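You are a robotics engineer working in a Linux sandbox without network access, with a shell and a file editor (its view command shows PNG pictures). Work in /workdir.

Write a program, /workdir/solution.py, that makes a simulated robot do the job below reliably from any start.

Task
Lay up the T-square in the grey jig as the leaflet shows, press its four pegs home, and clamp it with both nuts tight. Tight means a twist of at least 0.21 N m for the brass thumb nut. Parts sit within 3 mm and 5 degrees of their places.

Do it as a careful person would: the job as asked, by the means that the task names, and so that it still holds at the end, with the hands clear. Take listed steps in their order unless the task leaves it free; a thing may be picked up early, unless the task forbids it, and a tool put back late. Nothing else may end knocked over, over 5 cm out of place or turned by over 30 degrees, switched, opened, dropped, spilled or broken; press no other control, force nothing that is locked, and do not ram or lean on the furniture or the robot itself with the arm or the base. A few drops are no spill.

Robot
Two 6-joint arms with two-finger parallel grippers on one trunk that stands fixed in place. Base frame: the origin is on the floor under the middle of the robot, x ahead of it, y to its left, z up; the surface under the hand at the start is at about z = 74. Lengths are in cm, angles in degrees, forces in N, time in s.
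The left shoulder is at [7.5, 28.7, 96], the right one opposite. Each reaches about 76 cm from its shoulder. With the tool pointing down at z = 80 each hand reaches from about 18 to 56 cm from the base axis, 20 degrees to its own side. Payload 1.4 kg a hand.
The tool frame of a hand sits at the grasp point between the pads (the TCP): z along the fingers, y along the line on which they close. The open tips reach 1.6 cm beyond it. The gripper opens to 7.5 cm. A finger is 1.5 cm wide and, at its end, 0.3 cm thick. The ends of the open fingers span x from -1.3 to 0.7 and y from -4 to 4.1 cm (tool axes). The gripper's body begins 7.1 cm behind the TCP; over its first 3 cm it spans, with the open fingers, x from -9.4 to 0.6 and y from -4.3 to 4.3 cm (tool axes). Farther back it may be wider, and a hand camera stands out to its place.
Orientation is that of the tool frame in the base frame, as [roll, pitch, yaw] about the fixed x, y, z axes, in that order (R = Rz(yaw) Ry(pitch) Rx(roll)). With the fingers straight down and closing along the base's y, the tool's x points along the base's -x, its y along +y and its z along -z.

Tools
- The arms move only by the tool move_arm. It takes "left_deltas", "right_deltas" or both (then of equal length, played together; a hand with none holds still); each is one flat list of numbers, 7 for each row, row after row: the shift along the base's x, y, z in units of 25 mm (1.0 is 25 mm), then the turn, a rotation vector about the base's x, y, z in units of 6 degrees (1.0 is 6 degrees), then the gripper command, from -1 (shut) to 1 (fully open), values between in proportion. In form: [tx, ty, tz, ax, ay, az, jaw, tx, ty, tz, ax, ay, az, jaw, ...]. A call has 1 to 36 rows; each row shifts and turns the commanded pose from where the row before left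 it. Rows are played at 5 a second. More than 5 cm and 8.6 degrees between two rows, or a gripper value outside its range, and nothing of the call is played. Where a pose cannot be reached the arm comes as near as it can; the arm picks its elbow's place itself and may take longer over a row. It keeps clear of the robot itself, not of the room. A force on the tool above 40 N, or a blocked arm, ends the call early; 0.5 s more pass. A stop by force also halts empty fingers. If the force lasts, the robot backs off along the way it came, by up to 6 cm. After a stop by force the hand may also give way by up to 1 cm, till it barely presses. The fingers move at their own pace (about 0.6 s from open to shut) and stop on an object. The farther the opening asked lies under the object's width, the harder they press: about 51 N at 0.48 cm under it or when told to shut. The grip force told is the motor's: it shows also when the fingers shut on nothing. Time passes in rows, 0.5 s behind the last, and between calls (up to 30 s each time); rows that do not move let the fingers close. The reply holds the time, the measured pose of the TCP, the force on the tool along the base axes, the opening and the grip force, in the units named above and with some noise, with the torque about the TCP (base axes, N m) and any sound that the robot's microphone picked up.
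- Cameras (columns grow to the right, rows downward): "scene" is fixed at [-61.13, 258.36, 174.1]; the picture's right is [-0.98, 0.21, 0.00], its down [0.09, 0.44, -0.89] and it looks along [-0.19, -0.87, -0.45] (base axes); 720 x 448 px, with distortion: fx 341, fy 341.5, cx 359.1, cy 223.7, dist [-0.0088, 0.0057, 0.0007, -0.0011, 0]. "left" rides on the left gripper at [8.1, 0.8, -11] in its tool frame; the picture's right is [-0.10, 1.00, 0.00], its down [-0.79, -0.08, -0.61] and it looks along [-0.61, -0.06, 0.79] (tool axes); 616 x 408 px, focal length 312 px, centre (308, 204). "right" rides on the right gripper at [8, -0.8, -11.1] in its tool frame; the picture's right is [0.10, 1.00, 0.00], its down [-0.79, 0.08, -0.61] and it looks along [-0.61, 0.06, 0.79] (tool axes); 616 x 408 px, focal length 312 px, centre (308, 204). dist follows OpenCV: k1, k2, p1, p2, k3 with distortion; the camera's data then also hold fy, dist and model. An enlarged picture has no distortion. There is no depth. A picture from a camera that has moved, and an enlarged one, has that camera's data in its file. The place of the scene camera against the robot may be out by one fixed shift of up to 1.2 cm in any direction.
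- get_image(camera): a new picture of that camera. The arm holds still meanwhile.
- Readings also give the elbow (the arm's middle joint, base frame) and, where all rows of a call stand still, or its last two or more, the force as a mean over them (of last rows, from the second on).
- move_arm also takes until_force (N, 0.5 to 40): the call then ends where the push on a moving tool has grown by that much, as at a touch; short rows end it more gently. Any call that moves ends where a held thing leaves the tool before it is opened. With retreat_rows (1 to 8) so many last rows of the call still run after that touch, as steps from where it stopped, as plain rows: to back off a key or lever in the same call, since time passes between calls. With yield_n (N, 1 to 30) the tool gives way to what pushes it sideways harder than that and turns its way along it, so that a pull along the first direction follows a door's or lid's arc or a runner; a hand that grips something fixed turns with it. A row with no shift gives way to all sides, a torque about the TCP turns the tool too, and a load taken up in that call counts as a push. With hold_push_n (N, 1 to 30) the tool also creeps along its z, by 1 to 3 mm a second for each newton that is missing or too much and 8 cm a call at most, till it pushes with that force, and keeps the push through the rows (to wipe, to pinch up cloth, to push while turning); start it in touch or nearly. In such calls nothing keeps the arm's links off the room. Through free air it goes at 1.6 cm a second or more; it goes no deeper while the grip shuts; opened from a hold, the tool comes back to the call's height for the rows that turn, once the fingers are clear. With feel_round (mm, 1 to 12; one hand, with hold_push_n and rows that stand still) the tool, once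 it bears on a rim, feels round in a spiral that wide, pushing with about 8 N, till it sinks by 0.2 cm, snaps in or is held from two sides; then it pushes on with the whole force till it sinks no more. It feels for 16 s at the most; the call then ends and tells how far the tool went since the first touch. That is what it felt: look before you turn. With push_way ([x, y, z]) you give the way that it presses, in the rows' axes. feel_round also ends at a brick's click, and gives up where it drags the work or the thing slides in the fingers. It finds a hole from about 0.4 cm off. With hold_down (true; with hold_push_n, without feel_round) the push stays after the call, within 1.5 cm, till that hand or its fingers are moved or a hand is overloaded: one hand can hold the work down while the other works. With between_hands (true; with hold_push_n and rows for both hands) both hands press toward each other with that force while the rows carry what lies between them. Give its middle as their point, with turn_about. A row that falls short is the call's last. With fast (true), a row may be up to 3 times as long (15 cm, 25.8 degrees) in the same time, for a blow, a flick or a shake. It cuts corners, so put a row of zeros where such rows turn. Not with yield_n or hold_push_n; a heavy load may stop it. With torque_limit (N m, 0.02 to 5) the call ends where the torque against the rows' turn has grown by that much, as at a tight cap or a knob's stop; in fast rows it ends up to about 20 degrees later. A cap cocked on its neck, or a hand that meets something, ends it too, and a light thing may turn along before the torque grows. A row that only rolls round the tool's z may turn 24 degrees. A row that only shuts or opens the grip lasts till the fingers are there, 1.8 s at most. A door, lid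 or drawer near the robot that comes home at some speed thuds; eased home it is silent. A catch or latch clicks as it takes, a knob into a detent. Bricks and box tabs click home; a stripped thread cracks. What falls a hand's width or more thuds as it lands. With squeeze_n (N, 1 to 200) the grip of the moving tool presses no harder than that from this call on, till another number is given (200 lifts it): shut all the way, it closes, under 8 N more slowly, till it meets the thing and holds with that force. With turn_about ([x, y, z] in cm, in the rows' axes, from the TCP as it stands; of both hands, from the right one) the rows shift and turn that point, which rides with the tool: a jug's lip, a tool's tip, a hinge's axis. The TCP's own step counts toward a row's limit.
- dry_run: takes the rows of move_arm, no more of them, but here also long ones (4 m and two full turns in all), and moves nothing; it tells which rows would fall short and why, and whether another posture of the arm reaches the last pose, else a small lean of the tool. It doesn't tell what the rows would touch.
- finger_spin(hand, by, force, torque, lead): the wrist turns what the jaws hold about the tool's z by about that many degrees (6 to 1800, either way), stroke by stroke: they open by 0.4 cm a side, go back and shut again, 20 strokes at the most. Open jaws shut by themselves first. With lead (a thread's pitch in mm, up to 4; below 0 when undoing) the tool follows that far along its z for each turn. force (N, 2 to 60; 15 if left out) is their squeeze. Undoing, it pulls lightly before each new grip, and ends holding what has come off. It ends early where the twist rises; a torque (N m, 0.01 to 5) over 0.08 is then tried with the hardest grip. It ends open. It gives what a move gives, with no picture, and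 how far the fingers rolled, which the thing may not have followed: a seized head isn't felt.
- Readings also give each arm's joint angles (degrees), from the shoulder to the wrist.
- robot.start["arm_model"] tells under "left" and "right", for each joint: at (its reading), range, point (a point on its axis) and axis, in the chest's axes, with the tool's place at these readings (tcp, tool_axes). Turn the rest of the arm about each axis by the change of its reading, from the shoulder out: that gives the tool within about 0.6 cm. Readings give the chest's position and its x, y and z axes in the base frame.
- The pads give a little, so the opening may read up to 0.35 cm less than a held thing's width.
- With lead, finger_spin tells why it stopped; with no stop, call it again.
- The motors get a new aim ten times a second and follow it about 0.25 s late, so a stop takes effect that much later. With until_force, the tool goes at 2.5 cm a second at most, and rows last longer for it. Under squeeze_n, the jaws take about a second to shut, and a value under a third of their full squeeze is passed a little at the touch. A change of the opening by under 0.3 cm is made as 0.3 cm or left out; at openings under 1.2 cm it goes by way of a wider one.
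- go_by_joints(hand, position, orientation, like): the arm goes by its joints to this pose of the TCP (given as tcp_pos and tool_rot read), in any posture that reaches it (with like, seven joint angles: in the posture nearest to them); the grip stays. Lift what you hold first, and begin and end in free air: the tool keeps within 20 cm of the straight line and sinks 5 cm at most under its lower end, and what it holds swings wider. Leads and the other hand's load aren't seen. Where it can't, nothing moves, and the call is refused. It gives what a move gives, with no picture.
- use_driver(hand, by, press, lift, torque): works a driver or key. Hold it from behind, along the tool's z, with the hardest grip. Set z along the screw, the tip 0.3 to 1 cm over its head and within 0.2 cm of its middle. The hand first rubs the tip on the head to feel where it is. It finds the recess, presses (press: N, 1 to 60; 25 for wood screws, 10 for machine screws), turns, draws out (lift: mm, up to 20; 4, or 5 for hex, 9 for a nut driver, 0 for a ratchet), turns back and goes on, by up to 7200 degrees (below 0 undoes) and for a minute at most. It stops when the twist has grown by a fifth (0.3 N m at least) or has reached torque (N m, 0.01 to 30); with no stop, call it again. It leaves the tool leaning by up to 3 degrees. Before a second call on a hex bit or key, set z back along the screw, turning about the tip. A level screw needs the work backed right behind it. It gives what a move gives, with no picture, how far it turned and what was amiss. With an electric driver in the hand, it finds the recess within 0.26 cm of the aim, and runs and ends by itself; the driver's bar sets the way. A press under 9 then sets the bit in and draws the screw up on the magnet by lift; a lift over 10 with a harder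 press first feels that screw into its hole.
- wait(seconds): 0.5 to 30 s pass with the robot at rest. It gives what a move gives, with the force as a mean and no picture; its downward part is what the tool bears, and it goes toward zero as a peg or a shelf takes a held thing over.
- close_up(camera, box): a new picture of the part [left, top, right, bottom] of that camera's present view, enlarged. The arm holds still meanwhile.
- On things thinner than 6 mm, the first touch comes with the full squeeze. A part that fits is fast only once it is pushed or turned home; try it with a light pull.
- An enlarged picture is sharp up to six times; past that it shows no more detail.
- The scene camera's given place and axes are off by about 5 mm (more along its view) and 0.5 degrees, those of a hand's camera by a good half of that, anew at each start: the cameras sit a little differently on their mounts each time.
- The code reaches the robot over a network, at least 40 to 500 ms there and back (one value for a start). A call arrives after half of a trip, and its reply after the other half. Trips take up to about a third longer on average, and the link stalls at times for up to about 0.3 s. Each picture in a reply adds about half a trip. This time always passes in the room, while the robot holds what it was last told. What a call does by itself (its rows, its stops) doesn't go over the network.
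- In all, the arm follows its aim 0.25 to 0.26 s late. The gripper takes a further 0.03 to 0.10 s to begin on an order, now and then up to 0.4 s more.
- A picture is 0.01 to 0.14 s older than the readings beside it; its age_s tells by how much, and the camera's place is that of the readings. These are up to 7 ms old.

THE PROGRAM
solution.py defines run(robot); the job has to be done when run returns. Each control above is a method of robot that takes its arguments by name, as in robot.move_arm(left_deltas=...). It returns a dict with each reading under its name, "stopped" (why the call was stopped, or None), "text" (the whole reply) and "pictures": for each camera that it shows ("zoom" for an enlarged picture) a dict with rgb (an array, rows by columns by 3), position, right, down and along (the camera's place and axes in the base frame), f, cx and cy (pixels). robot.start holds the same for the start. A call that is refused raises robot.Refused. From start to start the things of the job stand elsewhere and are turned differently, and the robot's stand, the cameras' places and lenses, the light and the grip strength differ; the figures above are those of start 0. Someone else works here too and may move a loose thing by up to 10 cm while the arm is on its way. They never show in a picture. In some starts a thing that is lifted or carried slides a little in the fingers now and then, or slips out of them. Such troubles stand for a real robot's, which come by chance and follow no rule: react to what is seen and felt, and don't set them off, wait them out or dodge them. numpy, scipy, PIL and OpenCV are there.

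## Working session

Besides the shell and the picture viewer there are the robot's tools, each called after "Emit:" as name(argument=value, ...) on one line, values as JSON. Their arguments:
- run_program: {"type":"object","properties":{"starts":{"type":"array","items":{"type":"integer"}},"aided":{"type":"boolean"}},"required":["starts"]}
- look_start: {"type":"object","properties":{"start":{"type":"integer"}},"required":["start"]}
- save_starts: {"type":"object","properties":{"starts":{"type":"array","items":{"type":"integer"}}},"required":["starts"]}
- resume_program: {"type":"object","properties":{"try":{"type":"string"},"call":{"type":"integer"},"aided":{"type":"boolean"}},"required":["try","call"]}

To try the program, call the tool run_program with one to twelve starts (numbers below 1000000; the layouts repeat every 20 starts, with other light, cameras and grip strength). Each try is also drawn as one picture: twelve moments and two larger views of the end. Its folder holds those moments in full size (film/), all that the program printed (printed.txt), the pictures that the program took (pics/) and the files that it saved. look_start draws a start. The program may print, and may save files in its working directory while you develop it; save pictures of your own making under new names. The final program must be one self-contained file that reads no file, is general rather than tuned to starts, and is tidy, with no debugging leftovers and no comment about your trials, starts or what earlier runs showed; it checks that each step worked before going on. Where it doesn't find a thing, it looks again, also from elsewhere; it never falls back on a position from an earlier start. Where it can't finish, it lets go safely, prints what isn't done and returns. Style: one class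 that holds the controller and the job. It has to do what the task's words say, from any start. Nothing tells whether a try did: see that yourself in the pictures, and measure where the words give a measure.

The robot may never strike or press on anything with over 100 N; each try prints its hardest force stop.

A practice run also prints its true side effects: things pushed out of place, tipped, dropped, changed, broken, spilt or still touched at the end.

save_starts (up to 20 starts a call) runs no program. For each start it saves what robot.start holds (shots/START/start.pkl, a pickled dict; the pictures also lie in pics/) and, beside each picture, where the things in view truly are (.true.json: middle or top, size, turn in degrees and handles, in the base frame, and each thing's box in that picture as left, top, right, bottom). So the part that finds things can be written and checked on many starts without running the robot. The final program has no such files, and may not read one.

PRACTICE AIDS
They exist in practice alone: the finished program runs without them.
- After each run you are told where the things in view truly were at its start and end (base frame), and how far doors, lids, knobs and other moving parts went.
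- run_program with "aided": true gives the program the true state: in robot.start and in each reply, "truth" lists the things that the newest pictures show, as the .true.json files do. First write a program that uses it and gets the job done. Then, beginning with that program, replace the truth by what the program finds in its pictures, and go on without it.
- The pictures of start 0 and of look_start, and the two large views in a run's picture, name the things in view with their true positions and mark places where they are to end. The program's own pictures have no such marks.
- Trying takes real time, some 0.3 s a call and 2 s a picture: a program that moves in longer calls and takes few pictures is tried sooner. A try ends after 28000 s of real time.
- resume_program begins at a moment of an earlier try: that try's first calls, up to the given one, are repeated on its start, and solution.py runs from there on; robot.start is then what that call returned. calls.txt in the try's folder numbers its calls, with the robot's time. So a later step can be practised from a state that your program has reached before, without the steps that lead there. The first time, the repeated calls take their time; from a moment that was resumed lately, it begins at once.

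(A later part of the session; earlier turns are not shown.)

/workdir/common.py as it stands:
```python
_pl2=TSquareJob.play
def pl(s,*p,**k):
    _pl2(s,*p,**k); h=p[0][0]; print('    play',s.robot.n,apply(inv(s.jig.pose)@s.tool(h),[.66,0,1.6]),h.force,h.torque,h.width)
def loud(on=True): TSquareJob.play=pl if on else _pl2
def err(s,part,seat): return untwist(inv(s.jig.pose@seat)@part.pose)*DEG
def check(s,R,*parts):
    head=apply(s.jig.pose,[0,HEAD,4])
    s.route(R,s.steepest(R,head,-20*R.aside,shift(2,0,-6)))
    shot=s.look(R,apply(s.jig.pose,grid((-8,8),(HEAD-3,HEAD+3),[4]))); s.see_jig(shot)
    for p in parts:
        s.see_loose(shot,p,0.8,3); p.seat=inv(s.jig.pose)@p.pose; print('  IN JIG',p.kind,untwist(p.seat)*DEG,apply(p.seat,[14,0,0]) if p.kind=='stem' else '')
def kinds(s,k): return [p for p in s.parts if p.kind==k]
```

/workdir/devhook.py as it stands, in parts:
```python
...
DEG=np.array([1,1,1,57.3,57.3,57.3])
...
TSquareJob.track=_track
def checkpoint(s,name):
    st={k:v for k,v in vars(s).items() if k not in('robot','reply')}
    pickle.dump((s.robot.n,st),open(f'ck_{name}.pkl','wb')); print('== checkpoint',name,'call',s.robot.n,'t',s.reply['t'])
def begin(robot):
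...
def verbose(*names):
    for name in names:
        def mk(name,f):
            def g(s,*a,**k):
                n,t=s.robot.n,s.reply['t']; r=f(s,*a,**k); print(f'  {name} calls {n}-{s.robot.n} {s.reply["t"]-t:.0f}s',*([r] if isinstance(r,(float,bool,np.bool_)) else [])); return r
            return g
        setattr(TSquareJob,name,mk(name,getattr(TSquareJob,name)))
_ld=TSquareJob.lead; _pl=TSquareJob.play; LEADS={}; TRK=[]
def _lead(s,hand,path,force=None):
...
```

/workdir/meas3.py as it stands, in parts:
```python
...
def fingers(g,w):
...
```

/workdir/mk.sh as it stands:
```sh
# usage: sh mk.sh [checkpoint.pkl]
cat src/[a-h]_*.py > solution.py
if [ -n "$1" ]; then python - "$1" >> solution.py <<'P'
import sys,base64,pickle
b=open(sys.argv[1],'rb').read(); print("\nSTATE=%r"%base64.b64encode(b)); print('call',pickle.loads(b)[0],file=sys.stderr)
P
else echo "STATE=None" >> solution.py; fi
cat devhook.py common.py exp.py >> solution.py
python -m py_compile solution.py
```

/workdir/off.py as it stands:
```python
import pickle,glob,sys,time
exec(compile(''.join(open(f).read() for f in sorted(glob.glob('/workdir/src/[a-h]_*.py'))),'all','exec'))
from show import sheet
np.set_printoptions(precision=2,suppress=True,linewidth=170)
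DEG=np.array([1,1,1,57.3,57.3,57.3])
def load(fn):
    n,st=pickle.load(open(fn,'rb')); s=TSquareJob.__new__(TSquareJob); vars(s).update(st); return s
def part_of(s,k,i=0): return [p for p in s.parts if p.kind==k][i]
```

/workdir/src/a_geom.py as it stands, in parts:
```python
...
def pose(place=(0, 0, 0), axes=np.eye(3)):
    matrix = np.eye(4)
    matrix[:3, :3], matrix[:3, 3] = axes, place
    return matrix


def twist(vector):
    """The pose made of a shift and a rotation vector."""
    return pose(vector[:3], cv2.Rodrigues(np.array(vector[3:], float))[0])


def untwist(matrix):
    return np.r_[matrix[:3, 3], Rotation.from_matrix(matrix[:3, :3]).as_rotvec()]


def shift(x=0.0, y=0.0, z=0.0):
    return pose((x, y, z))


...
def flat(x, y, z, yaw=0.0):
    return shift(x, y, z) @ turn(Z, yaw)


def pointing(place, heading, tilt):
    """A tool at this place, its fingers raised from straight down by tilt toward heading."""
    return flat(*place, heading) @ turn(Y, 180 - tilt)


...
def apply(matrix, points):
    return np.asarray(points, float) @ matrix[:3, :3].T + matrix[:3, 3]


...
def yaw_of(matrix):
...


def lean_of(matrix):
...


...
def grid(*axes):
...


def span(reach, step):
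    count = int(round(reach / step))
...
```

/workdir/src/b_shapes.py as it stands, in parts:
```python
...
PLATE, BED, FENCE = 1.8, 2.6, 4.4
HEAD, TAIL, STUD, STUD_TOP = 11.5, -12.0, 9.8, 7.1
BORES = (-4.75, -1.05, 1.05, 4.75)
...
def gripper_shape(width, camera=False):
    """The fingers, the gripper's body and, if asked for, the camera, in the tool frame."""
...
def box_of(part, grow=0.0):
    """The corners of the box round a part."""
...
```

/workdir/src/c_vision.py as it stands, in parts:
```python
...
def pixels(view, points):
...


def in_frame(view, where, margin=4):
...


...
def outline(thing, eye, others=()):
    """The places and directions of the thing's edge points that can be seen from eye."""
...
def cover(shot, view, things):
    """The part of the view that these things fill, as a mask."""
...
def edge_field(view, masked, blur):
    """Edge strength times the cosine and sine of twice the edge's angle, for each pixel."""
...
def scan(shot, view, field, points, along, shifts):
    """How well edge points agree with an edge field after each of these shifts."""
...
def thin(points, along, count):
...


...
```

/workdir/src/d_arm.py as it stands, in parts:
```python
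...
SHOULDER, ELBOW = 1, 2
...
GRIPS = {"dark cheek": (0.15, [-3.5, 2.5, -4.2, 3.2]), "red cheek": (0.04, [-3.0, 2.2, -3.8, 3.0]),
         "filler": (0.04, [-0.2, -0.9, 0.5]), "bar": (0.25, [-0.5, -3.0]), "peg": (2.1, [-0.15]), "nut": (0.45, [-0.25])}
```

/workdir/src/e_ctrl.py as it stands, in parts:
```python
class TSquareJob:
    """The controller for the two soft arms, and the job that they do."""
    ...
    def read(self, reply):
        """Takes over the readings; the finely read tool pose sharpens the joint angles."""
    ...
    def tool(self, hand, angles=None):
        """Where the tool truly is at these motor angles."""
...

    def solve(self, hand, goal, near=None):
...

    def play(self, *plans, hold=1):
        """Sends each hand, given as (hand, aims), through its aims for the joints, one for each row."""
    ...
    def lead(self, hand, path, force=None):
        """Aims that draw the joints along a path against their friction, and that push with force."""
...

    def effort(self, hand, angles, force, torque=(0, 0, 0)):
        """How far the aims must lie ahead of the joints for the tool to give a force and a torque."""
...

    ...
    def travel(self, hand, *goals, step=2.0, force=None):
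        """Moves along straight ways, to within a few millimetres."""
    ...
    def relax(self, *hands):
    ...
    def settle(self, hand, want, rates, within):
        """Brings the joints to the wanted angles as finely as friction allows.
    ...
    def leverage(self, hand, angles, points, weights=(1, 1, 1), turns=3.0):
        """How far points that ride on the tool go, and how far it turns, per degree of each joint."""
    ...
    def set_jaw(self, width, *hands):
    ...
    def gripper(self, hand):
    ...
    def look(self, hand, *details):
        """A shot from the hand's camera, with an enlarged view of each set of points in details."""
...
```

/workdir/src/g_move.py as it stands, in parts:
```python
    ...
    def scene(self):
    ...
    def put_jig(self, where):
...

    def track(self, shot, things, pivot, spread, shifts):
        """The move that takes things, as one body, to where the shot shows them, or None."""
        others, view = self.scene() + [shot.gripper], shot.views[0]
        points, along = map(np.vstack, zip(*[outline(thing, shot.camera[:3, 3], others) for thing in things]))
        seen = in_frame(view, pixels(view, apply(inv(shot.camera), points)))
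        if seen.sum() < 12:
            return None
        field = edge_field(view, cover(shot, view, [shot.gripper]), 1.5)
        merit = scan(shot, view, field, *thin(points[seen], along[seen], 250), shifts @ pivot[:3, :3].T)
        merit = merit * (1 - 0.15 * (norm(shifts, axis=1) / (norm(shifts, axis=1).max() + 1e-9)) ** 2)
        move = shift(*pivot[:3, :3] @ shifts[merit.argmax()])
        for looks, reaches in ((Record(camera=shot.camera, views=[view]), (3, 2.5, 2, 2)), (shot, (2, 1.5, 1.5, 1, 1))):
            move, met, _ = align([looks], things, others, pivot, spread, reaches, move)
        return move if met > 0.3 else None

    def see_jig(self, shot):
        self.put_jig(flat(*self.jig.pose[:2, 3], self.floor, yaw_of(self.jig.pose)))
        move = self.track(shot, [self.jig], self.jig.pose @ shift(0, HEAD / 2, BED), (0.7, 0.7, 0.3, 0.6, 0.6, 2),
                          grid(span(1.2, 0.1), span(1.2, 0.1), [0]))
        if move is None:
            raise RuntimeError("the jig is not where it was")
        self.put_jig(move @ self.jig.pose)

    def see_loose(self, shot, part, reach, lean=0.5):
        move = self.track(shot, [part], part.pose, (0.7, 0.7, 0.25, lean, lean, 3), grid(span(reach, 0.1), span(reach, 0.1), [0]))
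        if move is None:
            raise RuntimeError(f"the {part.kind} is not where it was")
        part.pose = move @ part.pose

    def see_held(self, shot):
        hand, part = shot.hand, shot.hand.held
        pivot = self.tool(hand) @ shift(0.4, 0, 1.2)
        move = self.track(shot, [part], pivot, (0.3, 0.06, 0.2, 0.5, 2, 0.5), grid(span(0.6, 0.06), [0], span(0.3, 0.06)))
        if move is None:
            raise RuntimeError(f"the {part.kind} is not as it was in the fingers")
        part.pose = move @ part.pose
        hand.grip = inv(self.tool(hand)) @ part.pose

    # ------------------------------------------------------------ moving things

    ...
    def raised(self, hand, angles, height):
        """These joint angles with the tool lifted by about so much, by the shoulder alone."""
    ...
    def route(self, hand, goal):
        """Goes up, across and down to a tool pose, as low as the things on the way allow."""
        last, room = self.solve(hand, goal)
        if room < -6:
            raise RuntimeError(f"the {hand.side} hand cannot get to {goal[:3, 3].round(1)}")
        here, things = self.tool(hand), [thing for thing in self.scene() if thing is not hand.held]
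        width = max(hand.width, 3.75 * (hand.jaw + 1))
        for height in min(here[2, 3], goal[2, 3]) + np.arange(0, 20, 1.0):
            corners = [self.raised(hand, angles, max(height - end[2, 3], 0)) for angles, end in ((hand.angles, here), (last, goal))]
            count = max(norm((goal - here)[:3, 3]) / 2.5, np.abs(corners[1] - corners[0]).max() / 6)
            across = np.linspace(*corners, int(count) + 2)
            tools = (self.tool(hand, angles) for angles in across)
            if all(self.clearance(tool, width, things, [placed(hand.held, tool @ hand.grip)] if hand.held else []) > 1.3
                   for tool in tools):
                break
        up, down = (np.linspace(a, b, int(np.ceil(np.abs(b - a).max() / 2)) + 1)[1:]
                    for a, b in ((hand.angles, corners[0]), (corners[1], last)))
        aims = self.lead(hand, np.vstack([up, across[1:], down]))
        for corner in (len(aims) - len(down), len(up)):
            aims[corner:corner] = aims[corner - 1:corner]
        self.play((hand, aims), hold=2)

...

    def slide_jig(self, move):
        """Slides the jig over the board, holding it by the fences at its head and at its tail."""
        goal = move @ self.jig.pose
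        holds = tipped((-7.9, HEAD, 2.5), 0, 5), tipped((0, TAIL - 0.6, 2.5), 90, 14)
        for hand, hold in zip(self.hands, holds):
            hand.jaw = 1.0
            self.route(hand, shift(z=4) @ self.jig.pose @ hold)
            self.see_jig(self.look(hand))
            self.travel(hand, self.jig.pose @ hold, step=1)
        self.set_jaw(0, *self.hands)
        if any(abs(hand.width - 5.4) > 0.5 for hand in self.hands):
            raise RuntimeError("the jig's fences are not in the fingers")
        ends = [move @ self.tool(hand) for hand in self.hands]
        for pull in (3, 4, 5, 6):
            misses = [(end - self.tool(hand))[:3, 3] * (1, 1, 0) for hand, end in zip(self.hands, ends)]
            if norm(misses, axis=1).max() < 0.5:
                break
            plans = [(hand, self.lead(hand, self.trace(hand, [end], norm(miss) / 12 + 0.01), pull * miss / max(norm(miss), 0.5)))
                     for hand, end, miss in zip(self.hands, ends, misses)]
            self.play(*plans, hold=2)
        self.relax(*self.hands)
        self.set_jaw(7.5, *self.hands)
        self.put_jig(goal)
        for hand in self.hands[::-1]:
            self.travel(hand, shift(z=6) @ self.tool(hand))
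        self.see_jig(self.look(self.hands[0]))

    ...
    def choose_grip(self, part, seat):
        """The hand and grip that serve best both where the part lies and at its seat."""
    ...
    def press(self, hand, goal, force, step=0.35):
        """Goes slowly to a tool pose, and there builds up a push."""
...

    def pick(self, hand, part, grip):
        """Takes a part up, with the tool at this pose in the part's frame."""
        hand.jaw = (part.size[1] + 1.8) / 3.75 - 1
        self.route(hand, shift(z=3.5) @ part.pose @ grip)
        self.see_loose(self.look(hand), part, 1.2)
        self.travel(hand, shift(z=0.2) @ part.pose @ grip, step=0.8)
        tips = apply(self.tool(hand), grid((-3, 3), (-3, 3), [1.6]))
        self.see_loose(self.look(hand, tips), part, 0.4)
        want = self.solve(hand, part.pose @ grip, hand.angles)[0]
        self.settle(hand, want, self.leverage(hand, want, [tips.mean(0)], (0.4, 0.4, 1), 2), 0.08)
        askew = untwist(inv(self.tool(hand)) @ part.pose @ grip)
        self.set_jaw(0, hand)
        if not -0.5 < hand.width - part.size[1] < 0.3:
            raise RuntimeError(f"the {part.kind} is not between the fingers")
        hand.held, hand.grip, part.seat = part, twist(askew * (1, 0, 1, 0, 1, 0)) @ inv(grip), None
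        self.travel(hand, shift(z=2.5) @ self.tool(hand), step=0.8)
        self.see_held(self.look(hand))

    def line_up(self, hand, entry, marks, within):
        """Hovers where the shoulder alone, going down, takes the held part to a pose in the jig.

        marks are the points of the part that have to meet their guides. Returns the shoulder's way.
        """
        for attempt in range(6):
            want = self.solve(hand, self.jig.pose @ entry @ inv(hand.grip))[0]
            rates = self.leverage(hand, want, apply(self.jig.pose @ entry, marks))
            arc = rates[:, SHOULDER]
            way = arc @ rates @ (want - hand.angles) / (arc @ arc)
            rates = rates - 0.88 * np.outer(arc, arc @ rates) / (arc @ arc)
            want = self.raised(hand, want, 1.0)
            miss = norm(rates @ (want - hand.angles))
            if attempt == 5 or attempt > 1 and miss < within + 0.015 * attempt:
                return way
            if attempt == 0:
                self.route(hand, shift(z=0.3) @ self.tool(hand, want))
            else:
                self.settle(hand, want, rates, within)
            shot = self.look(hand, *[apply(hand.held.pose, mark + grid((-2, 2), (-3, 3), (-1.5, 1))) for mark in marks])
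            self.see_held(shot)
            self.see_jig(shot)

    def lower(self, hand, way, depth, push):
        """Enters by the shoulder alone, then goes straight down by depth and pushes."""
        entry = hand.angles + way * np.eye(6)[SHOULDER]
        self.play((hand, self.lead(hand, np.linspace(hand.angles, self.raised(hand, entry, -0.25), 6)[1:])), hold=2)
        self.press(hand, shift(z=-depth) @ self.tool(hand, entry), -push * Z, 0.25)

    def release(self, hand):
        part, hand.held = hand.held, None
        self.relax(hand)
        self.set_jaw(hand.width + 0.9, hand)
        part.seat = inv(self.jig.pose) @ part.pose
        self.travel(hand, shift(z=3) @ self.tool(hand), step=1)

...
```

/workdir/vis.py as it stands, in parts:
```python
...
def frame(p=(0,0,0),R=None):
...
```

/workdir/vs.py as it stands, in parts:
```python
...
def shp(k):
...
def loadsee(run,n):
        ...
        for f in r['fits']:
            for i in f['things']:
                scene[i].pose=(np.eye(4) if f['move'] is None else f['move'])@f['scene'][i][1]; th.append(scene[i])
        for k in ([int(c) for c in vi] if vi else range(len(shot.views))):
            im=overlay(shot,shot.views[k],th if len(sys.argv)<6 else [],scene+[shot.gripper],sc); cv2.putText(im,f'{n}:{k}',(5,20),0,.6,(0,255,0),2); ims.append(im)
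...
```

View /workdir/v/a.png

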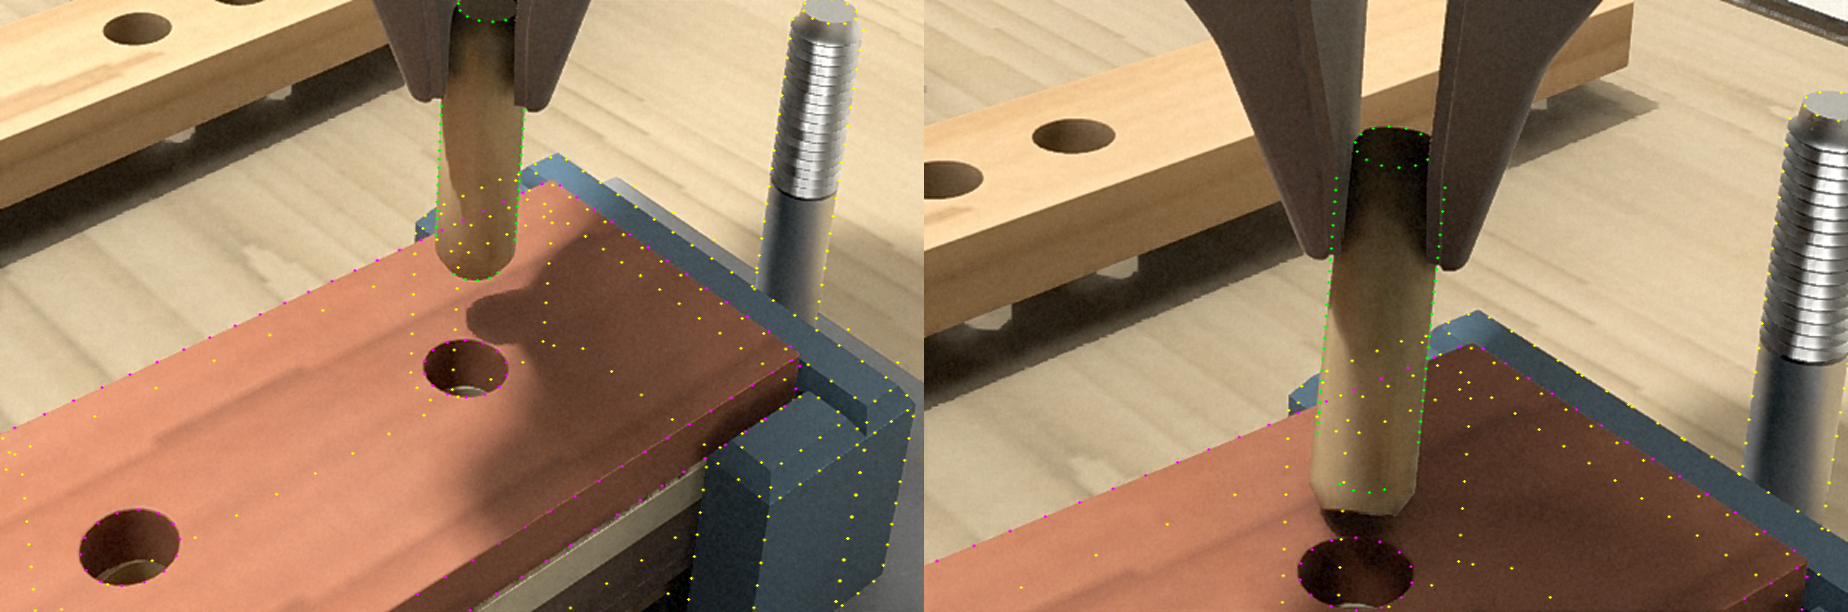

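```bash
cd /workdir && python - <<'E'
p='src/g_move.py'; s=open(p).read()
a=s.index("    def track("); b=s.index("    def see_held(")
s=s[:a]+'''    def track(self, shot, things, pivot, spread, shifts):
        """The move that takes things, as one body, to where the shot shows them, or None."""
        others, view = self.scene() + [shot.gripper], shot.views[0]
        points, along = map(np.vstack, zip(*[outline(thing, shot.camera[:3, 3], others) for thing in things]))
        seen = in_frame(view, pixels(view, apply(inv(shot.camera), points)))
        if seen.sum() < 12:
            return None
        shifts = shifts @ pivot[:3, :3].T
        field = edge_field(view, cover(shot, view, [shot.gripper]), 1.5)
        merit = scan(shot, view, field, *thin(points[seen], along[seen], 250), shifts)
        merit = merit * (1 - 0.15 * (norm(shifts, axis=1) / (norm(shifts, axis=1).max() + 1e-9)) ** 2)
        lands, fits = pixels(view, apply(inv(shot.camera), points[seen].mean(0) + shifts)), []
        while len(fits) < 4 and (not fits or max(fits)[0] < 0.72 and merit.max() > 0):
            move = shift(*shifts[merit.argmax()])
            merit[norm(lands - lands[merit.argmax()], axis=1) < 5] = 0
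            for looks, reaches in ((Record(camera=shot.camera, views=[view]), (3, 2.5, 2, 2)), (shot, (2, 1.5, 1.5, 1, 1))):
                move, met, _ = align([looks], things, others, pivot, spread, reaches, move)
            fits.append((met - 0.02 * len(fits), -len(fits), move))
        return max(fits)[2] if max(fits)[0] > 0.5 else None

    def see_jig(self, shot):
        """Finds the jig anew, together with what lies in it."""
        self.put_jig(flat(*self.jig.pose[:2, 3], self.floor, yaw_of(self.jig.pose)))
        things = [self.jig] + [part for part in self.parts if part.seat is not None]
        move = self.track(shot, things, self.jig.pose @ shift(0, HEAD / 2, BED), (0.7, 0.7, 0.4, 0.6, 0.6, 2),
                          grid(span(1.2, 0.1), span(1.2, 0.1), [0]))
        if move is None:
            raise RuntimeError("the jig is not where it was")
        self.put_jig(move @ self.jig.pose)

    def see_loose(self, shot, part, reach, lean=0.5):
        move = self.track(shot, [part], part.pose, (0.7, 0.7, 0.25, lean, lean, 3), grid(span(reach, 0.1), span(reach, 0.1), [0]))
        if move is None:
            raise RuntimeError(f"the {part.kind} is not where it was")
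        part.pose = move @ part.pose

'''+s[b:]
open(p,'w').write(s)
E
cat > t12.py <<'E'
from vs import *
import time
_al=align; M=[]
def align(*a,**k):
    r=_al(*a,**k); M.append(r[1]); return r
TSquareJob.track.__globals__['align']=align
for fn in sorted(glob.glob('runs/0[2]*/see_*.pkl')):
    if not any(k in fn for k in sys.argv[1:]): continue
    run=fn.split('/')[1]; n=int(fn[-8:-4]); r,shot=loadsee(run,n)
    for f in r['fits']:
        sc=[Record(kind=k,shape=shp(k),pose=p) for k,p in f['scene']]
        s=TSquareJob.__new__(TSquareJob); s.jig=sc[0]; s.parts=sc[1:]; s.fixtures=[]
        th=[sc[i] for i in f['things']]
        if th[0].kind=='jig' and len(th)==1: th+=[t for t in sc[1:] if np.abs(apply(inv(sc[0].pose),t.pose[:3,3])-(0,6,3.3)).max()<7 and apply(inv(sc[0].pose),t.pose[:3,3])[2]<4.2 and t is not sc[r['fits'][0]['things'][0]]]
        M.clear(); t0=time.time(); m=s.track(shot,th,f['pivot'],f['spread'],f['shifts'].astype(float)); P=f['pivot']
        print(run[:3],n,th[0].kind,len(th),'old %.2f'%f['met'],'new',np.array(M[1::2]),None if m is None or f['move'] is None else untwist(inv(P)@inv(f['move'])@m@P)*DEG,'%.1fs'%(time.time()-t0))
E
python t12.py 027_ 026_
```

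```text
026 284 red cheek 1 old 0.89 new [0.89] [-0. -0.  0.  0.  0.  0.] 0.1s
026 287 red cheek 1 old 0.89 new [0.89] [-0. -0.  0.  0.  0. -0.] 0.1s
026 292 red cheek 1 old 0.90 new [0.9] [ 0. -0. -0. -0. -0.  0.] 0.1s
026 296 red cheek 1 old 0.90 new [0.9] [0. 0. 0. 0. 0. 0.] 0.1s
026 296 jig 5 old 0.77 new [0.84] [ 0.   -0.    0.    0.01 -0.01  0.  ] 0.1s
026 304 red cheek 1 old 0.91 new [0.91] [-0. -0.  0. -0.  0.  0.] 0.1s
026 304 jig 5 old 0.78 new [0.85] [-0.    0.    0.    0.02  0.01  0.  ] 0.1s
026 308 red cheek 1 old 0.90 new [0.9] [ 0.  0. -0. -0.  0. -0.] 0.1s
026 308 jig 5 old 0.79 new [0.85] [-0.    0.    0.   -0.    0.01  0.  ] 0.1s
026 311 red cheek 1 old 0.90 new [0.9] [-0. -0.  0.  0. -0.  0.] 0.0s
026 311 jig 5 old 0.77 new [0.81] [-0.    0.    0.03 -0.12  0.05  0.05] 0.1s
026 317 jig 6 old 0.81 new [0.83] [-0.    0.01  0.03 -0.05  0.04  0.05] 0.2s
026 317 red cheek 1 old 0.87 new [0.87] [-0.  0. -0. -0. -0.  0.] 0.1s
027 320 peg 1 old 0.45 new [0.45 0.61 0.5  0.36] [-0.53  0.73  0.1   0.01  0.01 -0.  ] 0.1s
027 323 peg 1 old 0.83 new [0.83] [ 0.  0. -0. -0. -0. -0.] 0.0s
027 332 peg 1 old 0.67 new [0.67 0.62 0.67 0.54] [ 0. -0. -0.  0.  0. -0.] 0.1s
027 335 peg 1 old 0.72 new [0.72] [-0.  0.  0. -0. -0.  0.] 0.0s
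027 335 jig 6 old 0.68 new [0.79] [ 0.01 -0.01 -0.    0.03 -0.01  0.11] 0.2s
027 347 peg 1 old 0.76 new [0.76] [-0.  0. -0.  0.  0. -0.] 0.0s
027 347 jig 6 old 0.59 new [0.79] [-0.07 -0.06  0.08  0.02  0.02  0.11] 0.1s
027 351 peg 1 old 0.77 new [0.77] [ 0. -0. -0. -0. -0.  0.] 0.0s
027 351 jig 6 old 0.68 new [0.79] [ 0.01 -0.01 -0.01 -0.01 -0.12  0.09] 0.2s
027 360 peg 1 old 0.79 new [0.79] [ 0.  0. -0.  0. -0. -0.] 0.0s
027 360 jig 6 old 0.70 new [0.79] [ 0.01 -0.01 -0.01 -0.01 -0.11  0.07] 0.2s
027 364 peg 1 old 0.56 new [0.56 0.54 0.58 0.56] [-0.  0.  0.  0. -0. -0.] 0.1s
027 364 jig 6 old 0.70 new [0.8] [ 0.02  0.02 -0.01 -0.03  0.08 -0.01] 0.1s
027 370 peg 1 old 0.00 new [] None 0.0s
```

```bash
cd /workdir && python - <<'E'
p='src/g_move.py'; s=open(p).read()
a=s.index("    def pick("); b=s.index("    def line_up(")
s=s[:a]+'''    def take(self, hand, part, grip):
        """Brings the open fingers from nearby to this pose in the part's frame, and shuts them on it."""
        self.travel(hand, shift(z=0.2) @ part.pose @ grip, step=0.8)
        tips = apply(self.tool(hand), grid((-3, 3), (-3, 3), [1.6]))
        self.see_loose(self.look(hand, tips), part, 0.4)
        want = self.solve(hand, part.pose @ grip, hand.angles)[0]
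        self.settle(hand, want, self.leverage(hand, want, [tips.mean(0)], (0.6, 0.6, 1), 2), 0.08)
        askew = untwist(inv(self.tool(hand)) @ part.pose @ grip)
        self.set_jaw(0, hand)
        if not -0.5 < hand.width - part.size[1] < 0.3:
            raise RuntimeError(f"the {part.kind} is not between the fingers")
        hand.held, hand.grip, part.seat = part, twist(askew * (1, 0, 1, 0, 1, 0)) @ inv(grip), None

    def pick(self, hand, part, grip):
        """Takes a part up, with the tool at this pose in the part's frame."""
        hand.jaw = (part.size[1] + 1.8) / 3.75 - 1
        self.route(hand, shift(z=3.5) @ part.pose @ grip)
        self.see_loose(self.look(hand, box_of(part, 1.5)), part, 1.2)
        self.take(hand, part, grip)
        self.travel(hand, shift(z=2.5) @ self.tool(hand), step=0.6)
        self.see_held(self.look(hand))

'''+s[b:]
a=s.index("    def lower("); b=s.index("    def release(")
s=s[:a]+'''    def dip(self, hand, way, depth):
        """Turns the shoulder alone by way, and on till the tool should be lower by depth."""
        goal = self.raised(hand, hand.angles + way * np.eye(6)[SHOULDER], -depth)
        self.play((hand, self.lead(hand, np.linspace(hand.angles, goal, 9)[1:])), hold=2)

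    def lower(self, hand, way, depth, push):
        """Enters by the shoulder alone, then goes straight down by depth and pushes."""
        goal = shift(z=-depth) @ self.tool(hand, hand.angles + way * np.eye(6)[SHOULDER])
        self.dip(hand, way, np.clip(depth, 0.4, 0.7))
        self.press(hand, goal, -push * Z, 0.25)

'''+s[b:]
open(p,'w').write(s)
p='src/d_arm.py'; s=open(p).read()
s=s.replace('"peg": (2.1, [-0.15])','"peg": (1.3, [-0.2])')
open(p,'w').write(s)
E
cat > exp.py <<'E'
def run(robot):
    s=begin(robot); L,R=s.hands
    f=kinds(s,'red cheek')[0]; f.seat=flat(0,HEAD,4.05)
    for f in kinds(s,'filler'): f.seat=flat(np.sign(f.seat[0,3])*4.75,HEAD,3.55)
    kinds(s,'stem')[0].seat=flat(0,HEAD+1.9-14,3.55,90)
    pegs=sorted(kinds(s,'peg'),key=lambda p:-p.pose[1,3])
    for p,b in zip(pegs[:2],BORES[::-1]):
        seat=shift(b,HEAD,BED)
        merit,hand,grip,t1,t2=s.choose_grip(p,shift(z=1.5)@seat); print(b,merit,hand.side,grip[:3,3],180-lean_of(grip),yaw_of(t1),yaw_of(t2))
        p.pose=p.pose@t1; seat=seat@t2
        s.pick(hand,p,grip); print('grip',hand.width,untwist(hand.grip@grip)*DEG)
        way=s.line_up(hand,shift(z=2.0)@seat,np.array([(0,0,0.)]),0.04); print('grip',hand.width,untwist(hand.grip@grip)*DEG)
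        checkpoint(s,f'peg_up{b}')
        loud()
        s.dip(hand,way,0.8)
        shot=s.look(hand,box_of(p,1)); s.see_jig(shot); print('seat err',err(s,p,seat))
        if err(s,p,seat)[2]>1.75: break
        s.press(hand,s.jig.pose@shift(z=0.9)@seat@inv(hand.grip),-3*Z,0.25)
        shot=s.look(hand,box_of(p,1)); s.see_jig(shot); print('seat err',err(s,p,seat))
        s.relax(hand); hand.held=None; s.set_jaw(1.8,hand)
        checkpoint(s,f'peg_half{b}')
        s.travel(hand,shift(z=0.8)@s.tool(hand),step=.4)
        p.pose=s.jig.pose@shift(z=0.5)@seat
        shot=s.look(hand,box_of(p,1)); s.see_jig(shot)
        m=s.track(shot,[p],p.pose,(.03,.03,1,.3,.3,.1),grid([0],[0],span(1,.03))); p.pose=m@p.pose; print('seat err',err(s,p,seat))
        s.take(hand,p,shift(z=0.85)@grip); print('grip',hand.width,untwist(hand.grip@shift(z=0.85)@grip)*DEG)
        for F in (5,10,15,20,25):
            s.play((hand,[hand.angles+s.effort(hand,hand.angles,-F*Z)]),hold=3)
        s.relax(hand)
        shot=s.look(hand,box_of(p,1)); s.see_jig(shot); print('seat err',err(s,p,seat))
        s.release(hand); loud(False)
        p.seat=seat; s.put_jig(s.jig.pose)
        shot=s.look(hand,box_of(p,1)); s.see_jig(shot)
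        m=s.track(shot,[p],p.pose,(.03,.03,1,.3,.3,.1),grid([0],[0],span(1,.03))); p.pose=m@p.pose; print('seat err',err(s,p,seat))
        checkpoint(s,f'peg_in{b}')
E
sh mk.sh runs/026_start7/ck_red_in.pkl
```

```text
call 318
```

Emit:
resume_program(try="026_start7", call=318)

```text
start 7: the program ran to its end; ended at 627 s after 55 calls; force stops 0; side effects: ts jig was pushed out of place; ts peg0 is still touched; picture: runs/028_start7/film.png
truly, at the start (base frame, cm): dark head cheek middle [54.5, 24.0, 76.3], turned -90.0 degrees; long stem middle [70.9, -6.5, 76.0], turned -90.0 degrees; red head cheek middle [54.5, 32.0, 76.1], turned -90.0 degrees; clamping bar middle [57.5, 16.2, 76.4], turned -90.0 degrees; filler block middle [67.5, -29.0, 76.0], turned -90.0 degrees; filler block middle [67.5, -37.0, 76.0], turned -90.0 degrees; brass thumb nut middle [49.5, -29.0, 75.6], turned -90.0 degrees; brass thumb nut middle [49.5, -37.0, 75.6], turned -90.0 degrees; birch peg middle [58.0, -27.5, 76.3], turned -90.0 degrees; birch peg middle [58.0, -32.0, 76.3], turned -90.0 degrees; birch peg middle [58.0, -36.5, 76.3], turned -90.0 degrees; birch peg middle [58.0, -41.0, 76.3], turned -90.0 degrees; squaring jig middle [54.3, -6.5, 78.4], turned -90.0 degrees; square board middle [58.5, -5.0, 74.9], turned -90.0 degrees
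truly, at the end (base frame, cm): dark head cheek middle [48.1, 4.9, 78.0], turned -94.0 degrees; long stem middle [47.2, -7.1, 78.7], turned -94.0 degrees; red head cheek middle [48.1, 4.9, 79.2], turned -94.0 degrees; clamping bar middle [57.5, 16.2, 76.4], turned -90.0 degrees; filler block middle [52.9, 4.6, 78.7], turned -94.0 degrees; filler block middle [43.4, 5.3, 78.7], turned -94.0 degrees; brass thumb nut middle [49.5, -29.0, 75.6], turned -90.0 degrees; birch peg middle [53.3, 4.8, 81.0], turned -53.0 degrees; birch peg middle [58.0, -32.0, 76.3], turned -90.0 degrees; birch peg middle [58.0, -36.5, 76.3], turned -90.0 degrees; birch peg middle [58.0, -41.0, 76.3], turned -90.0 degrees; squaring jig middle [47.2, -6.6, 78.4], turned -94.0 degrees; square board middle [58.5, -5.0, 74.9], turned -90.0 degrees; square leaflet middle [85.9, -0.2, 87.3], turned -90.0 degrees
4.75 0.685 right [-0.43  0.    3.02] 30.0 0.0 45.0
   see 321 r peg met 0.38 [-0.39  0.32  0.29 -0.07  0.02  0.04] sd [0.24 0.02 0.16]
   see 324 r peg met 0.79 [-0.07 -0.01 -0.08 -0.12  0.01  0.01] sd [0.17 0.02 0.08]
   see 327 r peg met 0.64 [-0.09 -0.02 -0.01  0.02  0.06 -0.01] sd [0.11 0.03 0.18]
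grip 0.67 [-0.05 -0.02  0.02  0.02 -0.6  -0.01]
   see 330 r peg met 0.42 [ 0.16  0.   -0.03  0.02  0.89 -0.01] sd [0.1  0.02 0.17]
   see 330 r jig met 0.77 [ 0.03 -0.17  0.26  0.56  0.02 -0.55] sd [0.01 0.01 0.02]
   see 337 r peg met 0.74 [-0.14  0.01 -0.07 -0.02  0.26  0.01] sd [0.09 0.02 0.15]
   see 337 r jig met 0.77 [-0.06  0.06  0.33  0.54 -0.05  0.  ] sd [0.01 0.01 0.02]
   see 347 r peg met 0.73 [-0.    0.   -0.01 -0.    0.27  0.  ] sd [0.09 0.02 0.16]
   see 347 r jig met 0.78 [ 0.05 -0.09  0.31  0.54 -0.08 -0.04] sd [0.01 0.02 0.02]
   see 359 r peg met 0.73 [ 0.   -0.   -0.01 -0.01  0.22  0.  ] sd [0.09 0.02 0.16]
   see 359 r jig met 0.77 [-0.05  0.01  0.31  0.6  -0.   -0.  ] sd [0.01 0.02 0.02]
   see 370 r peg met 0.75 [-0.   -0.   -0.01 -0.    0.24  0.  ] sd [0.09 0.02 0.15]
   see 370 r jig met 0.76 [-0.05  0.08  0.33  0.58 -0.05  0.16] sd [0.01 0.02 0.02]
grip 0.67 [-0.07 -0.01 -0.08  0.    1.28  0.  ]
== checkpoint peg_up4.75 call 370 t 622.9
    play 371 [ 4.78 11.3   5.99] [-1.8 -2.5  3. ] [ 0.    0.01 -0.01] 0.67
   see 373 r jig met 0.79 [-0.02 -0.1   0.18  0.59  0.27  0.14] sd [0.01 0.02 0.02]
seat err [ 0.1  -0.13  2.36  0.35  0.37 -0.21]
```

```bash
cd /workdir && python t12.py 028_ | grep peg; python vs.py 28 321:1,324:1,330:1,370:1,373:01 3 1.0
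```

```text
028 321 peg 1 old 0.38 new [0.69 0.4  0.34 0.38] [-0.  0.  0.  0.  0.  0.] 0.1s
028 324 peg 1 old 0.79 new [0.79] [-0. -0.  0. -0.  0. -0.] 0.0s
028 327 peg 1 old 0.64 new [0.72 0.63 0.72 0.64] [ 0.  0. -0.  0. -0. -0.] 0.1s
028 330 peg 1 old 0.42 new [0.69 0.65 0.68 0.43] [ 0. -0. -0. -0. -0.  0.] 0.1s
028 337 peg 1 old 0.74 new [0.74] [-0.  0.  0.  0. -0. -0.] 0.0s
028 347 peg 1 old 0.73 new [0.73] [ 0.  0. -0. -0.  0.  0.] 0.0s
028 359 peg 1 old 0.73 new [0.73] [-0.  0.  0.  0. -0. -0.] 0.0s
028 370 peg 1 old 0.75 new [0.75] [-0.  0.  0.  0. -0. -0.] 0.0s
```

View /workdir/v/a.png

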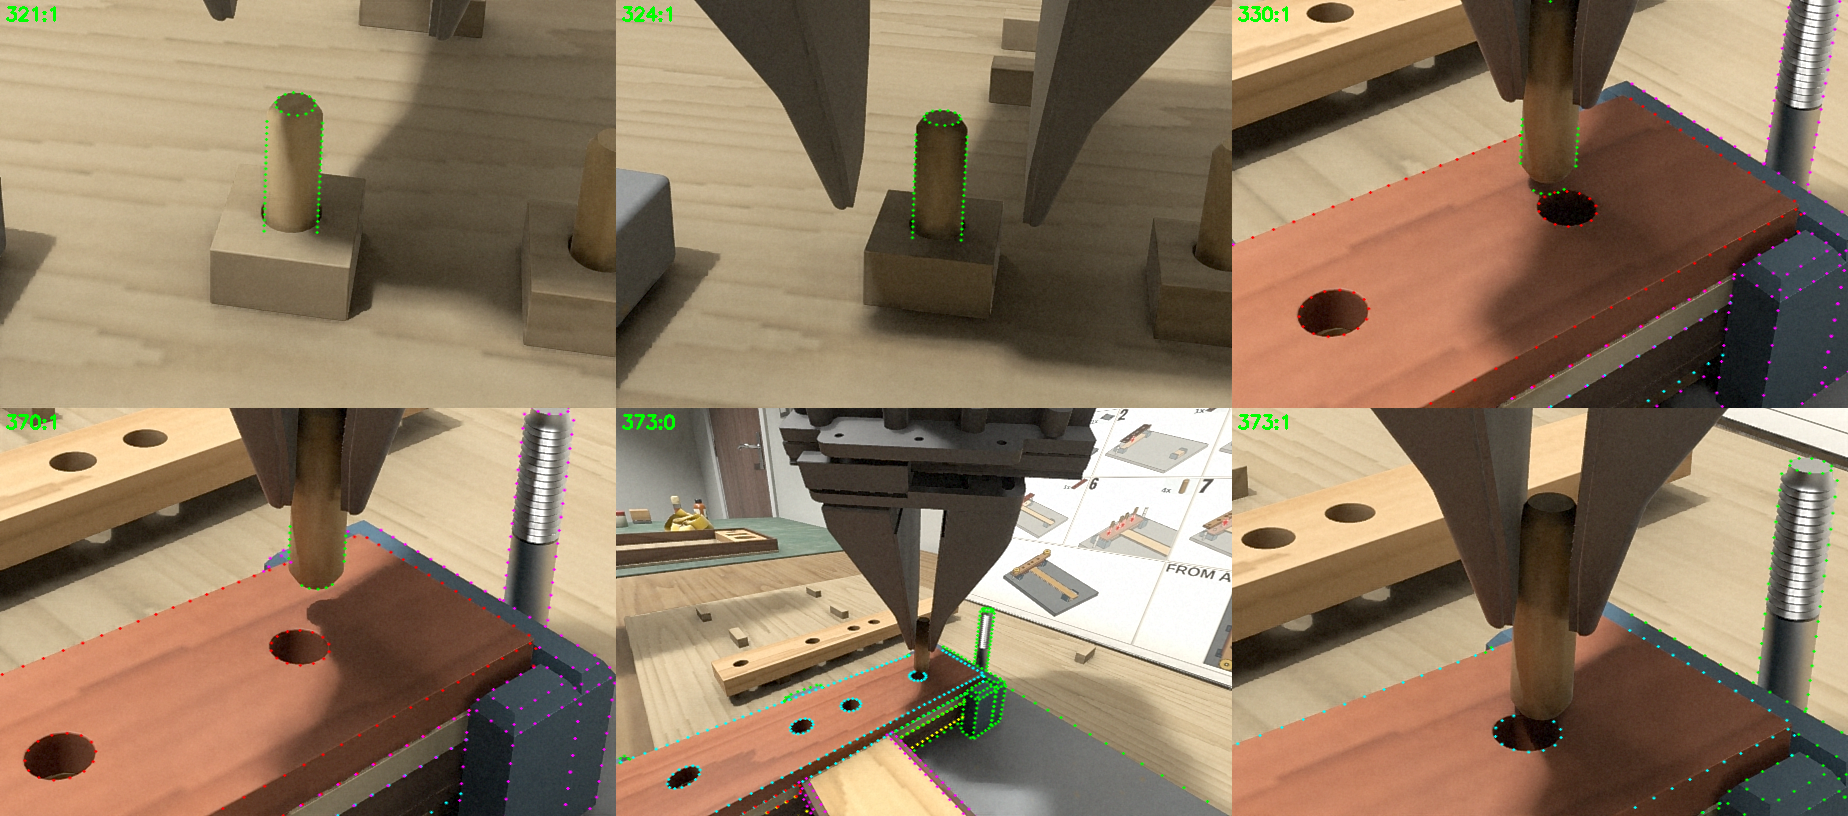

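```bash
cd /workdir && python - <<'E'
p='src/g_move.py'; s=open(p).read()
a=s.index("    def track("); b=s.index("    # ------------------------------------------------------------ moving things")
s=s[:a]+'''    def track(self, shots, things, pivot, spread, shifts):
        """The move that takes things, as one body, to where the shots show them, or None.

        The first shot is searched through these shifts, which are given in the pivot's frame.
        """
        shot, view, grippers = shots[0], shots[0].views[0], [self.gripper(hand) for hand in self.hands]
        others = self.scene() + grippers
        points, along = map(np.vstack, zip(*[outline(thing, shot.camera[:3, 3], others) for thing in things]))
        seen = in_frame(view, pixels(view, apply(inv(shot.camera), points)))
        if seen.sum() < 10:
            return None
        shifts = shifts @ pivot[:3, :3].T
        field = edge_field(view, cover(shot, view, [shot.gripper]), 1.5)
        merit = scan(shot, view, field, *thin(points[seen], along[seen], 250), shifts)
        merit = merit * (1 - 0.15 * (norm(shifts, axis=1) / (norm(shifts, axis=1).max() + 1e-9)) ** 2)
        lands, fits = pixels(view, apply(inv(shot.camera), points[seen].mean(0) + shifts)), []
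        coarse = [Record(camera=one.camera, views=one.views[:1]) for one in shots]
        while len(fits) < 4 and (not fits or max(fits)[0] < 0.72 and merit.max() > 0):
            move = shift(*shifts[merit.argmax()])
            merit[norm(lands - lands[merit.argmax()], axis=1) < 4] = 0
            for looks, reaches in ((coarse, (3, 2.5, 2, 2)), (shots, (2, 1.5, 1.5, 1, 1))):
                move, met, _ = align(looks, things, others, pivot, spread, reaches, move)
            fits.append((met - 0.02 * len(fits), -len(fits), move))
        return max(fits)[2] if max(fits)[0] > 0.5 else None

    def jig_move(self, shot):
        """The move that takes the jig, with what lies in it, to where the shot shows it."""
        things = [self.jig] + [part for part in self.parts if part.seat is not None]
        move = self.track([shot], things, self.jig.pose @ shift(0, HEAD / 2, BED), (0.7, 0.7, 0.4, 0.6, 0.6, 2),
                          grid(span(1.2, 0.1), span(1.2, 0.1), [0]))
        if move is None:
            raise RuntimeError("the jig is not where it was")
        return move

    def see_jig(self, shot):
        self.put_jig(flat(*self.jig.pose[:2, 3], self.floor, yaw_of(self.jig.pose)))
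        self.put_jig(self.jig_move(shot) @ self.jig.pose)

    def side_view(self, hand, part):
        """A shot of a part from the watching hand, its camera corrected by the jig in the picture."""
        shot = self.look(hand, box_of(part, 2.5))
        shot.camera = inv(self.jig_move(shot)) @ shot.camera
        return shot

    def see_loose(self, shot, part, reach, lean=0.5):
        move = self.track([shot], [part], part.pose, (0.7, 0.7, 0.25, lean, lean, 3), grid(span(reach, 0.1), span(reach, 0.1), [0]))
        if move is None:
            raise RuntimeError(f"the {part.kind} is not where it was")
        part.pose = move @ part.pose

    def see_held(self, hand, *shots):
        part, pivot = hand.held, self.tool(hand) @ shift(0.4, 0, 1.2)
        move = self.track(shots, [part], pivot, (0.3, 0.06, 0.3, 0.5, 2, 0.5), grid(span(0.7, 0.07), [0], span(0.7, 0.07)))
        if move is None:
            raise RuntimeError(f"the {part.kind} is not as it was in the fingers")
        part.pose = move @ part.pose
        hand.grip = inv(self.tool(hand)) @ part.pose

    def see_work(self, hand, marks, watcher=None):
        """Measures the jig and the held part against each other, most finely round the part's marks."""
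        shot = self.look(hand, *[apply(hand.held.pose, mark + grid((-2, 2), (-2.5, 2.5), (-1.5, 1.5))) for mark in marks])
        self.see_jig(shot)
        self.see_held(hand, *[self.side_view(watcher, hand.held)] if watcher else [], shot)

'''+s[b:]
s=s.replace("self.see_held(self.look(hand))","self.see_held(hand, self.look(hand))")
s=s.replace("def line_up(self, hand, entry, marks, within):","def line_up(self, hand, entry, marks, within, watcher=None):")
s=s.replace("""            shot = self.look(hand, *[apply(hand.held.pose, mark + grid((-2, 2), (-3, 3), (-1.5, 1))) for mark in marks])
            self.see_held(shot)
            self.see_jig(shot)
""","""            self.see_work(hand, marks, watcher)
""").replace("self.route(hand, shift(z=0.3) @ self.tool(hand, want))","self.route(hand, shift(z=0.9) @ self.tool(hand, want))")
s=s.replace("""        here, things = self.tool(hand), [thing for thing in self.scene() if thing is not hand.held]
""","""        here, things = self.tool(hand), [thing for thing in self.scene() if thing is not hand.held]
        things += [self.gripper(other) for other in self.hands if other is not hand]
""")
s=s.replace("    def slide_jig(",'''    def watch(self, hand):
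        """Puts a hand where its camera sees the jig's head from its own side, between its open fingers."""
        hand.jaw = 1.0
        self.route(hand, pointing(apply(self.jig.pose, (0, HEAD, 5.5)), -65 * hand.aside, 22) @ shift(10, 0, -17))

    def slide_jig(''')
open(p,'w').write(s)
s=open('devhook.py').read()
a=s.index("_al=align"); b=s.index("def checkpoint")
s=s[:a]+'''_al=align
METS=[]
def align(*a,**k):
    r=_al(*a,**k); METS.append(r[1:]); return r
_tr=TSquareJob.track
DUMP=True
def _track(s,shots,things,pivot,spread,shifts):
    METS.clear()
    m=_tr(s,shots,things,pivot,spread,shifts)
    met,cov=max(METS[1::2],key=lambda x:x[0]) if METS else (0,np.zeros((6,6)))
    print(f'   see {[x.n for x in shots]} {shots[0].hand.side[0]} {things[0].kind} met {met:.2f}/{len(METS)//2}',None if m is None else untwist(inv(pivot)@m@pivot)*DEG,'sd',np.sqrt(np.diag(cov))[:3])
    for shot in shots if DUMP else []:
        fn=f'see_{shot.n:04d}.pkl'
        rec=pickle.load(open(fn,'rb')) if os.path.exists(fn) else dict(side=shot.hand.side,width=shot.hand.width,tool=shot.gripper.pose,views=[(cv2.imencode('.jpg',v.rgb,[1,95])[1],v.focal,v.centre) for v in shot.views],fits=[])
        sc=s.scene()
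        rec['camera']=shot.camera
        rec['fits'].append(dict(camera=shot.camera,grippers=[(h.width,s.tool(h)) for h in s.hands],shots=[x.n for x in shots],scene=[(t.kind,t.pose) for t in sc],things=[[i for i,t in enumerate(sc) if t is u][0] for u in things],move=m,pivot=pivot,spread=spread,shifts=shifts.astype('float16'),met=met))
        pickle.dump(rec,open(fn,'wb'))
    return m
TSquareJob.track=_track
_lk=TSquareJob.look
def _look(s,*a):
    shot=_lk(s,*a); shot.n=s.robot.n; return shot
TSquareJob.look=_look
'''+s[b:]
a=s.index("_ld=TSquareJob.lead"); b=s.index("verbose('settle'")
s=s[:a]+"verbose('settle','pick','line_up','slide_jig')\n"
open('devhook.py','w').write(s)
s=open('vs.py').read()
s=s.replace("""            for i in f['things']:
                scene[i].pose=(np.eye(4) if f['move'] is None else f['move'])@f['scene'][i][1]; th.append(scene[i])""",
"""            for i in f['things']:
                scene[i].pose=r['camera']@inv(f.get('camera',r['camera']))@(np.eye(4) if f['move'] is None else f['move'])@f['scene'][i][1]; th.append(scene[i])
        scene+=[Record(shape=gripper_shape(round(w,2)),pose=p) for w,p in f.get('grippers',[])]""")
open('vs.py','w').write(s)
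E
cat > exp.py <<'E'
def run(robot):
    s=begin(robot); L,R=s.hands
    f=kinds(s,'red cheek')[0]; f.seat=flat(0,HEAD,4.05)
    for f in kinds(s,'filler'): f.seat=flat(np.sign(f.seat[0,3])*4.75,HEAD,3.55)
    kinds(s,'stem')[0].seat=flat(0,HEAD+1.9-14,3.55,90)
    pegs=sorted(kinds(s,'peg'),key=lambda p:-p.pose[1,3])
    s.watch(L); O=np.array([(0,0,0.)])
    for p,b in zip(pegs[:2],BORES[::-1]):
        seat=shift(b,HEAD,BED)
        merit,hand,grip,t1,t2=s.choose_grip(p,shift(z=1.5)@seat); print(b,merit,hand.side,grip[:3,3],180-lean_of(grip),yaw_of(t1),yaw_of(t2))
        p.pose=p.pose@t1; seat=seat@t2
        s.pick(hand,p,grip); print('grip',hand.width,untwist(hand.grip@grip)*DEG)
        way=s.line_up(hand,shift(z=2.0)@seat,O,0.04,L); print('grip',hand.width,untwist(hand.grip@grip)*DEG)
        checkpoint(s,f'peg_up{b}')
        loud()
        s.dip(hand,way,0.8)
        s.see_work(hand,O,L); print('seat err',err(s,p,seat))
        if err(s,p,seat)[2]>1.85: break
        s.press(hand,s.jig.pose@shift(z=0.9)@seat@inv(hand.grip),-3*Z,0.25)
        shot=s.look(hand,box_of(p,1)); s.see_jig(shot); print('seat err',err(s,p,seat))
        s.relax(hand); hand.held=None; s.set_jaw(1.8,hand)
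        checkpoint(s,f'peg_half{b}')
        s.travel(hand,shift(z=0.8)@s.tool(hand),step=.4)
        p.pose=s.jig.pose@shift(z=0.5)@seat
        shot=s.look(hand,box_of(p,1)); s.see_jig(shot)
        m=s.track([shot],[p],p.pose,(.03,.03,1,.3,.3,.1),grid([0],[0],span(1,.03))); p.pose=m@p.pose; print('seat err',err(s,p,seat))
        s.take(hand,p,shift(z=0.85)@grip); print('grip',hand.width,untwist(hand.grip@shift(z=0.85)@grip)*DEG)
        for F in (5,10,15,20,25):
            s.play((hand,[hand.angles+s.effort(hand,hand.angles,-F*Z)]),hold=3)
        s.relax(hand)
        shot=s.look(hand,box_of(p,1)); s.see_jig(shot); print('seat err',err(s,p,seat))
        s.release(hand); loud(False)
        shot=s.look(hand,box_of(p,1)); p.seat=None; s.see_jig(shot); p.pose=s.jig.pose@seat
        m=s.track([shot],[p],p.pose,(.03,.03,1,.3,.3,.1),grid([0],[0],span(1,.03))); p.pose=m@p.pose; print('seat err',err(s,p,seat))
        p.seat=seat; s.put_jig(s.jig.pose)
        checkpoint(s,f'peg_in{b}')
E
sh mk.sh runs/026_start7/ck_red_in.pkl
```

```text
Traceback (most recent call last):
  File "<stdin>", line 113, in <module>
ValueError: substring not found
call 318
```

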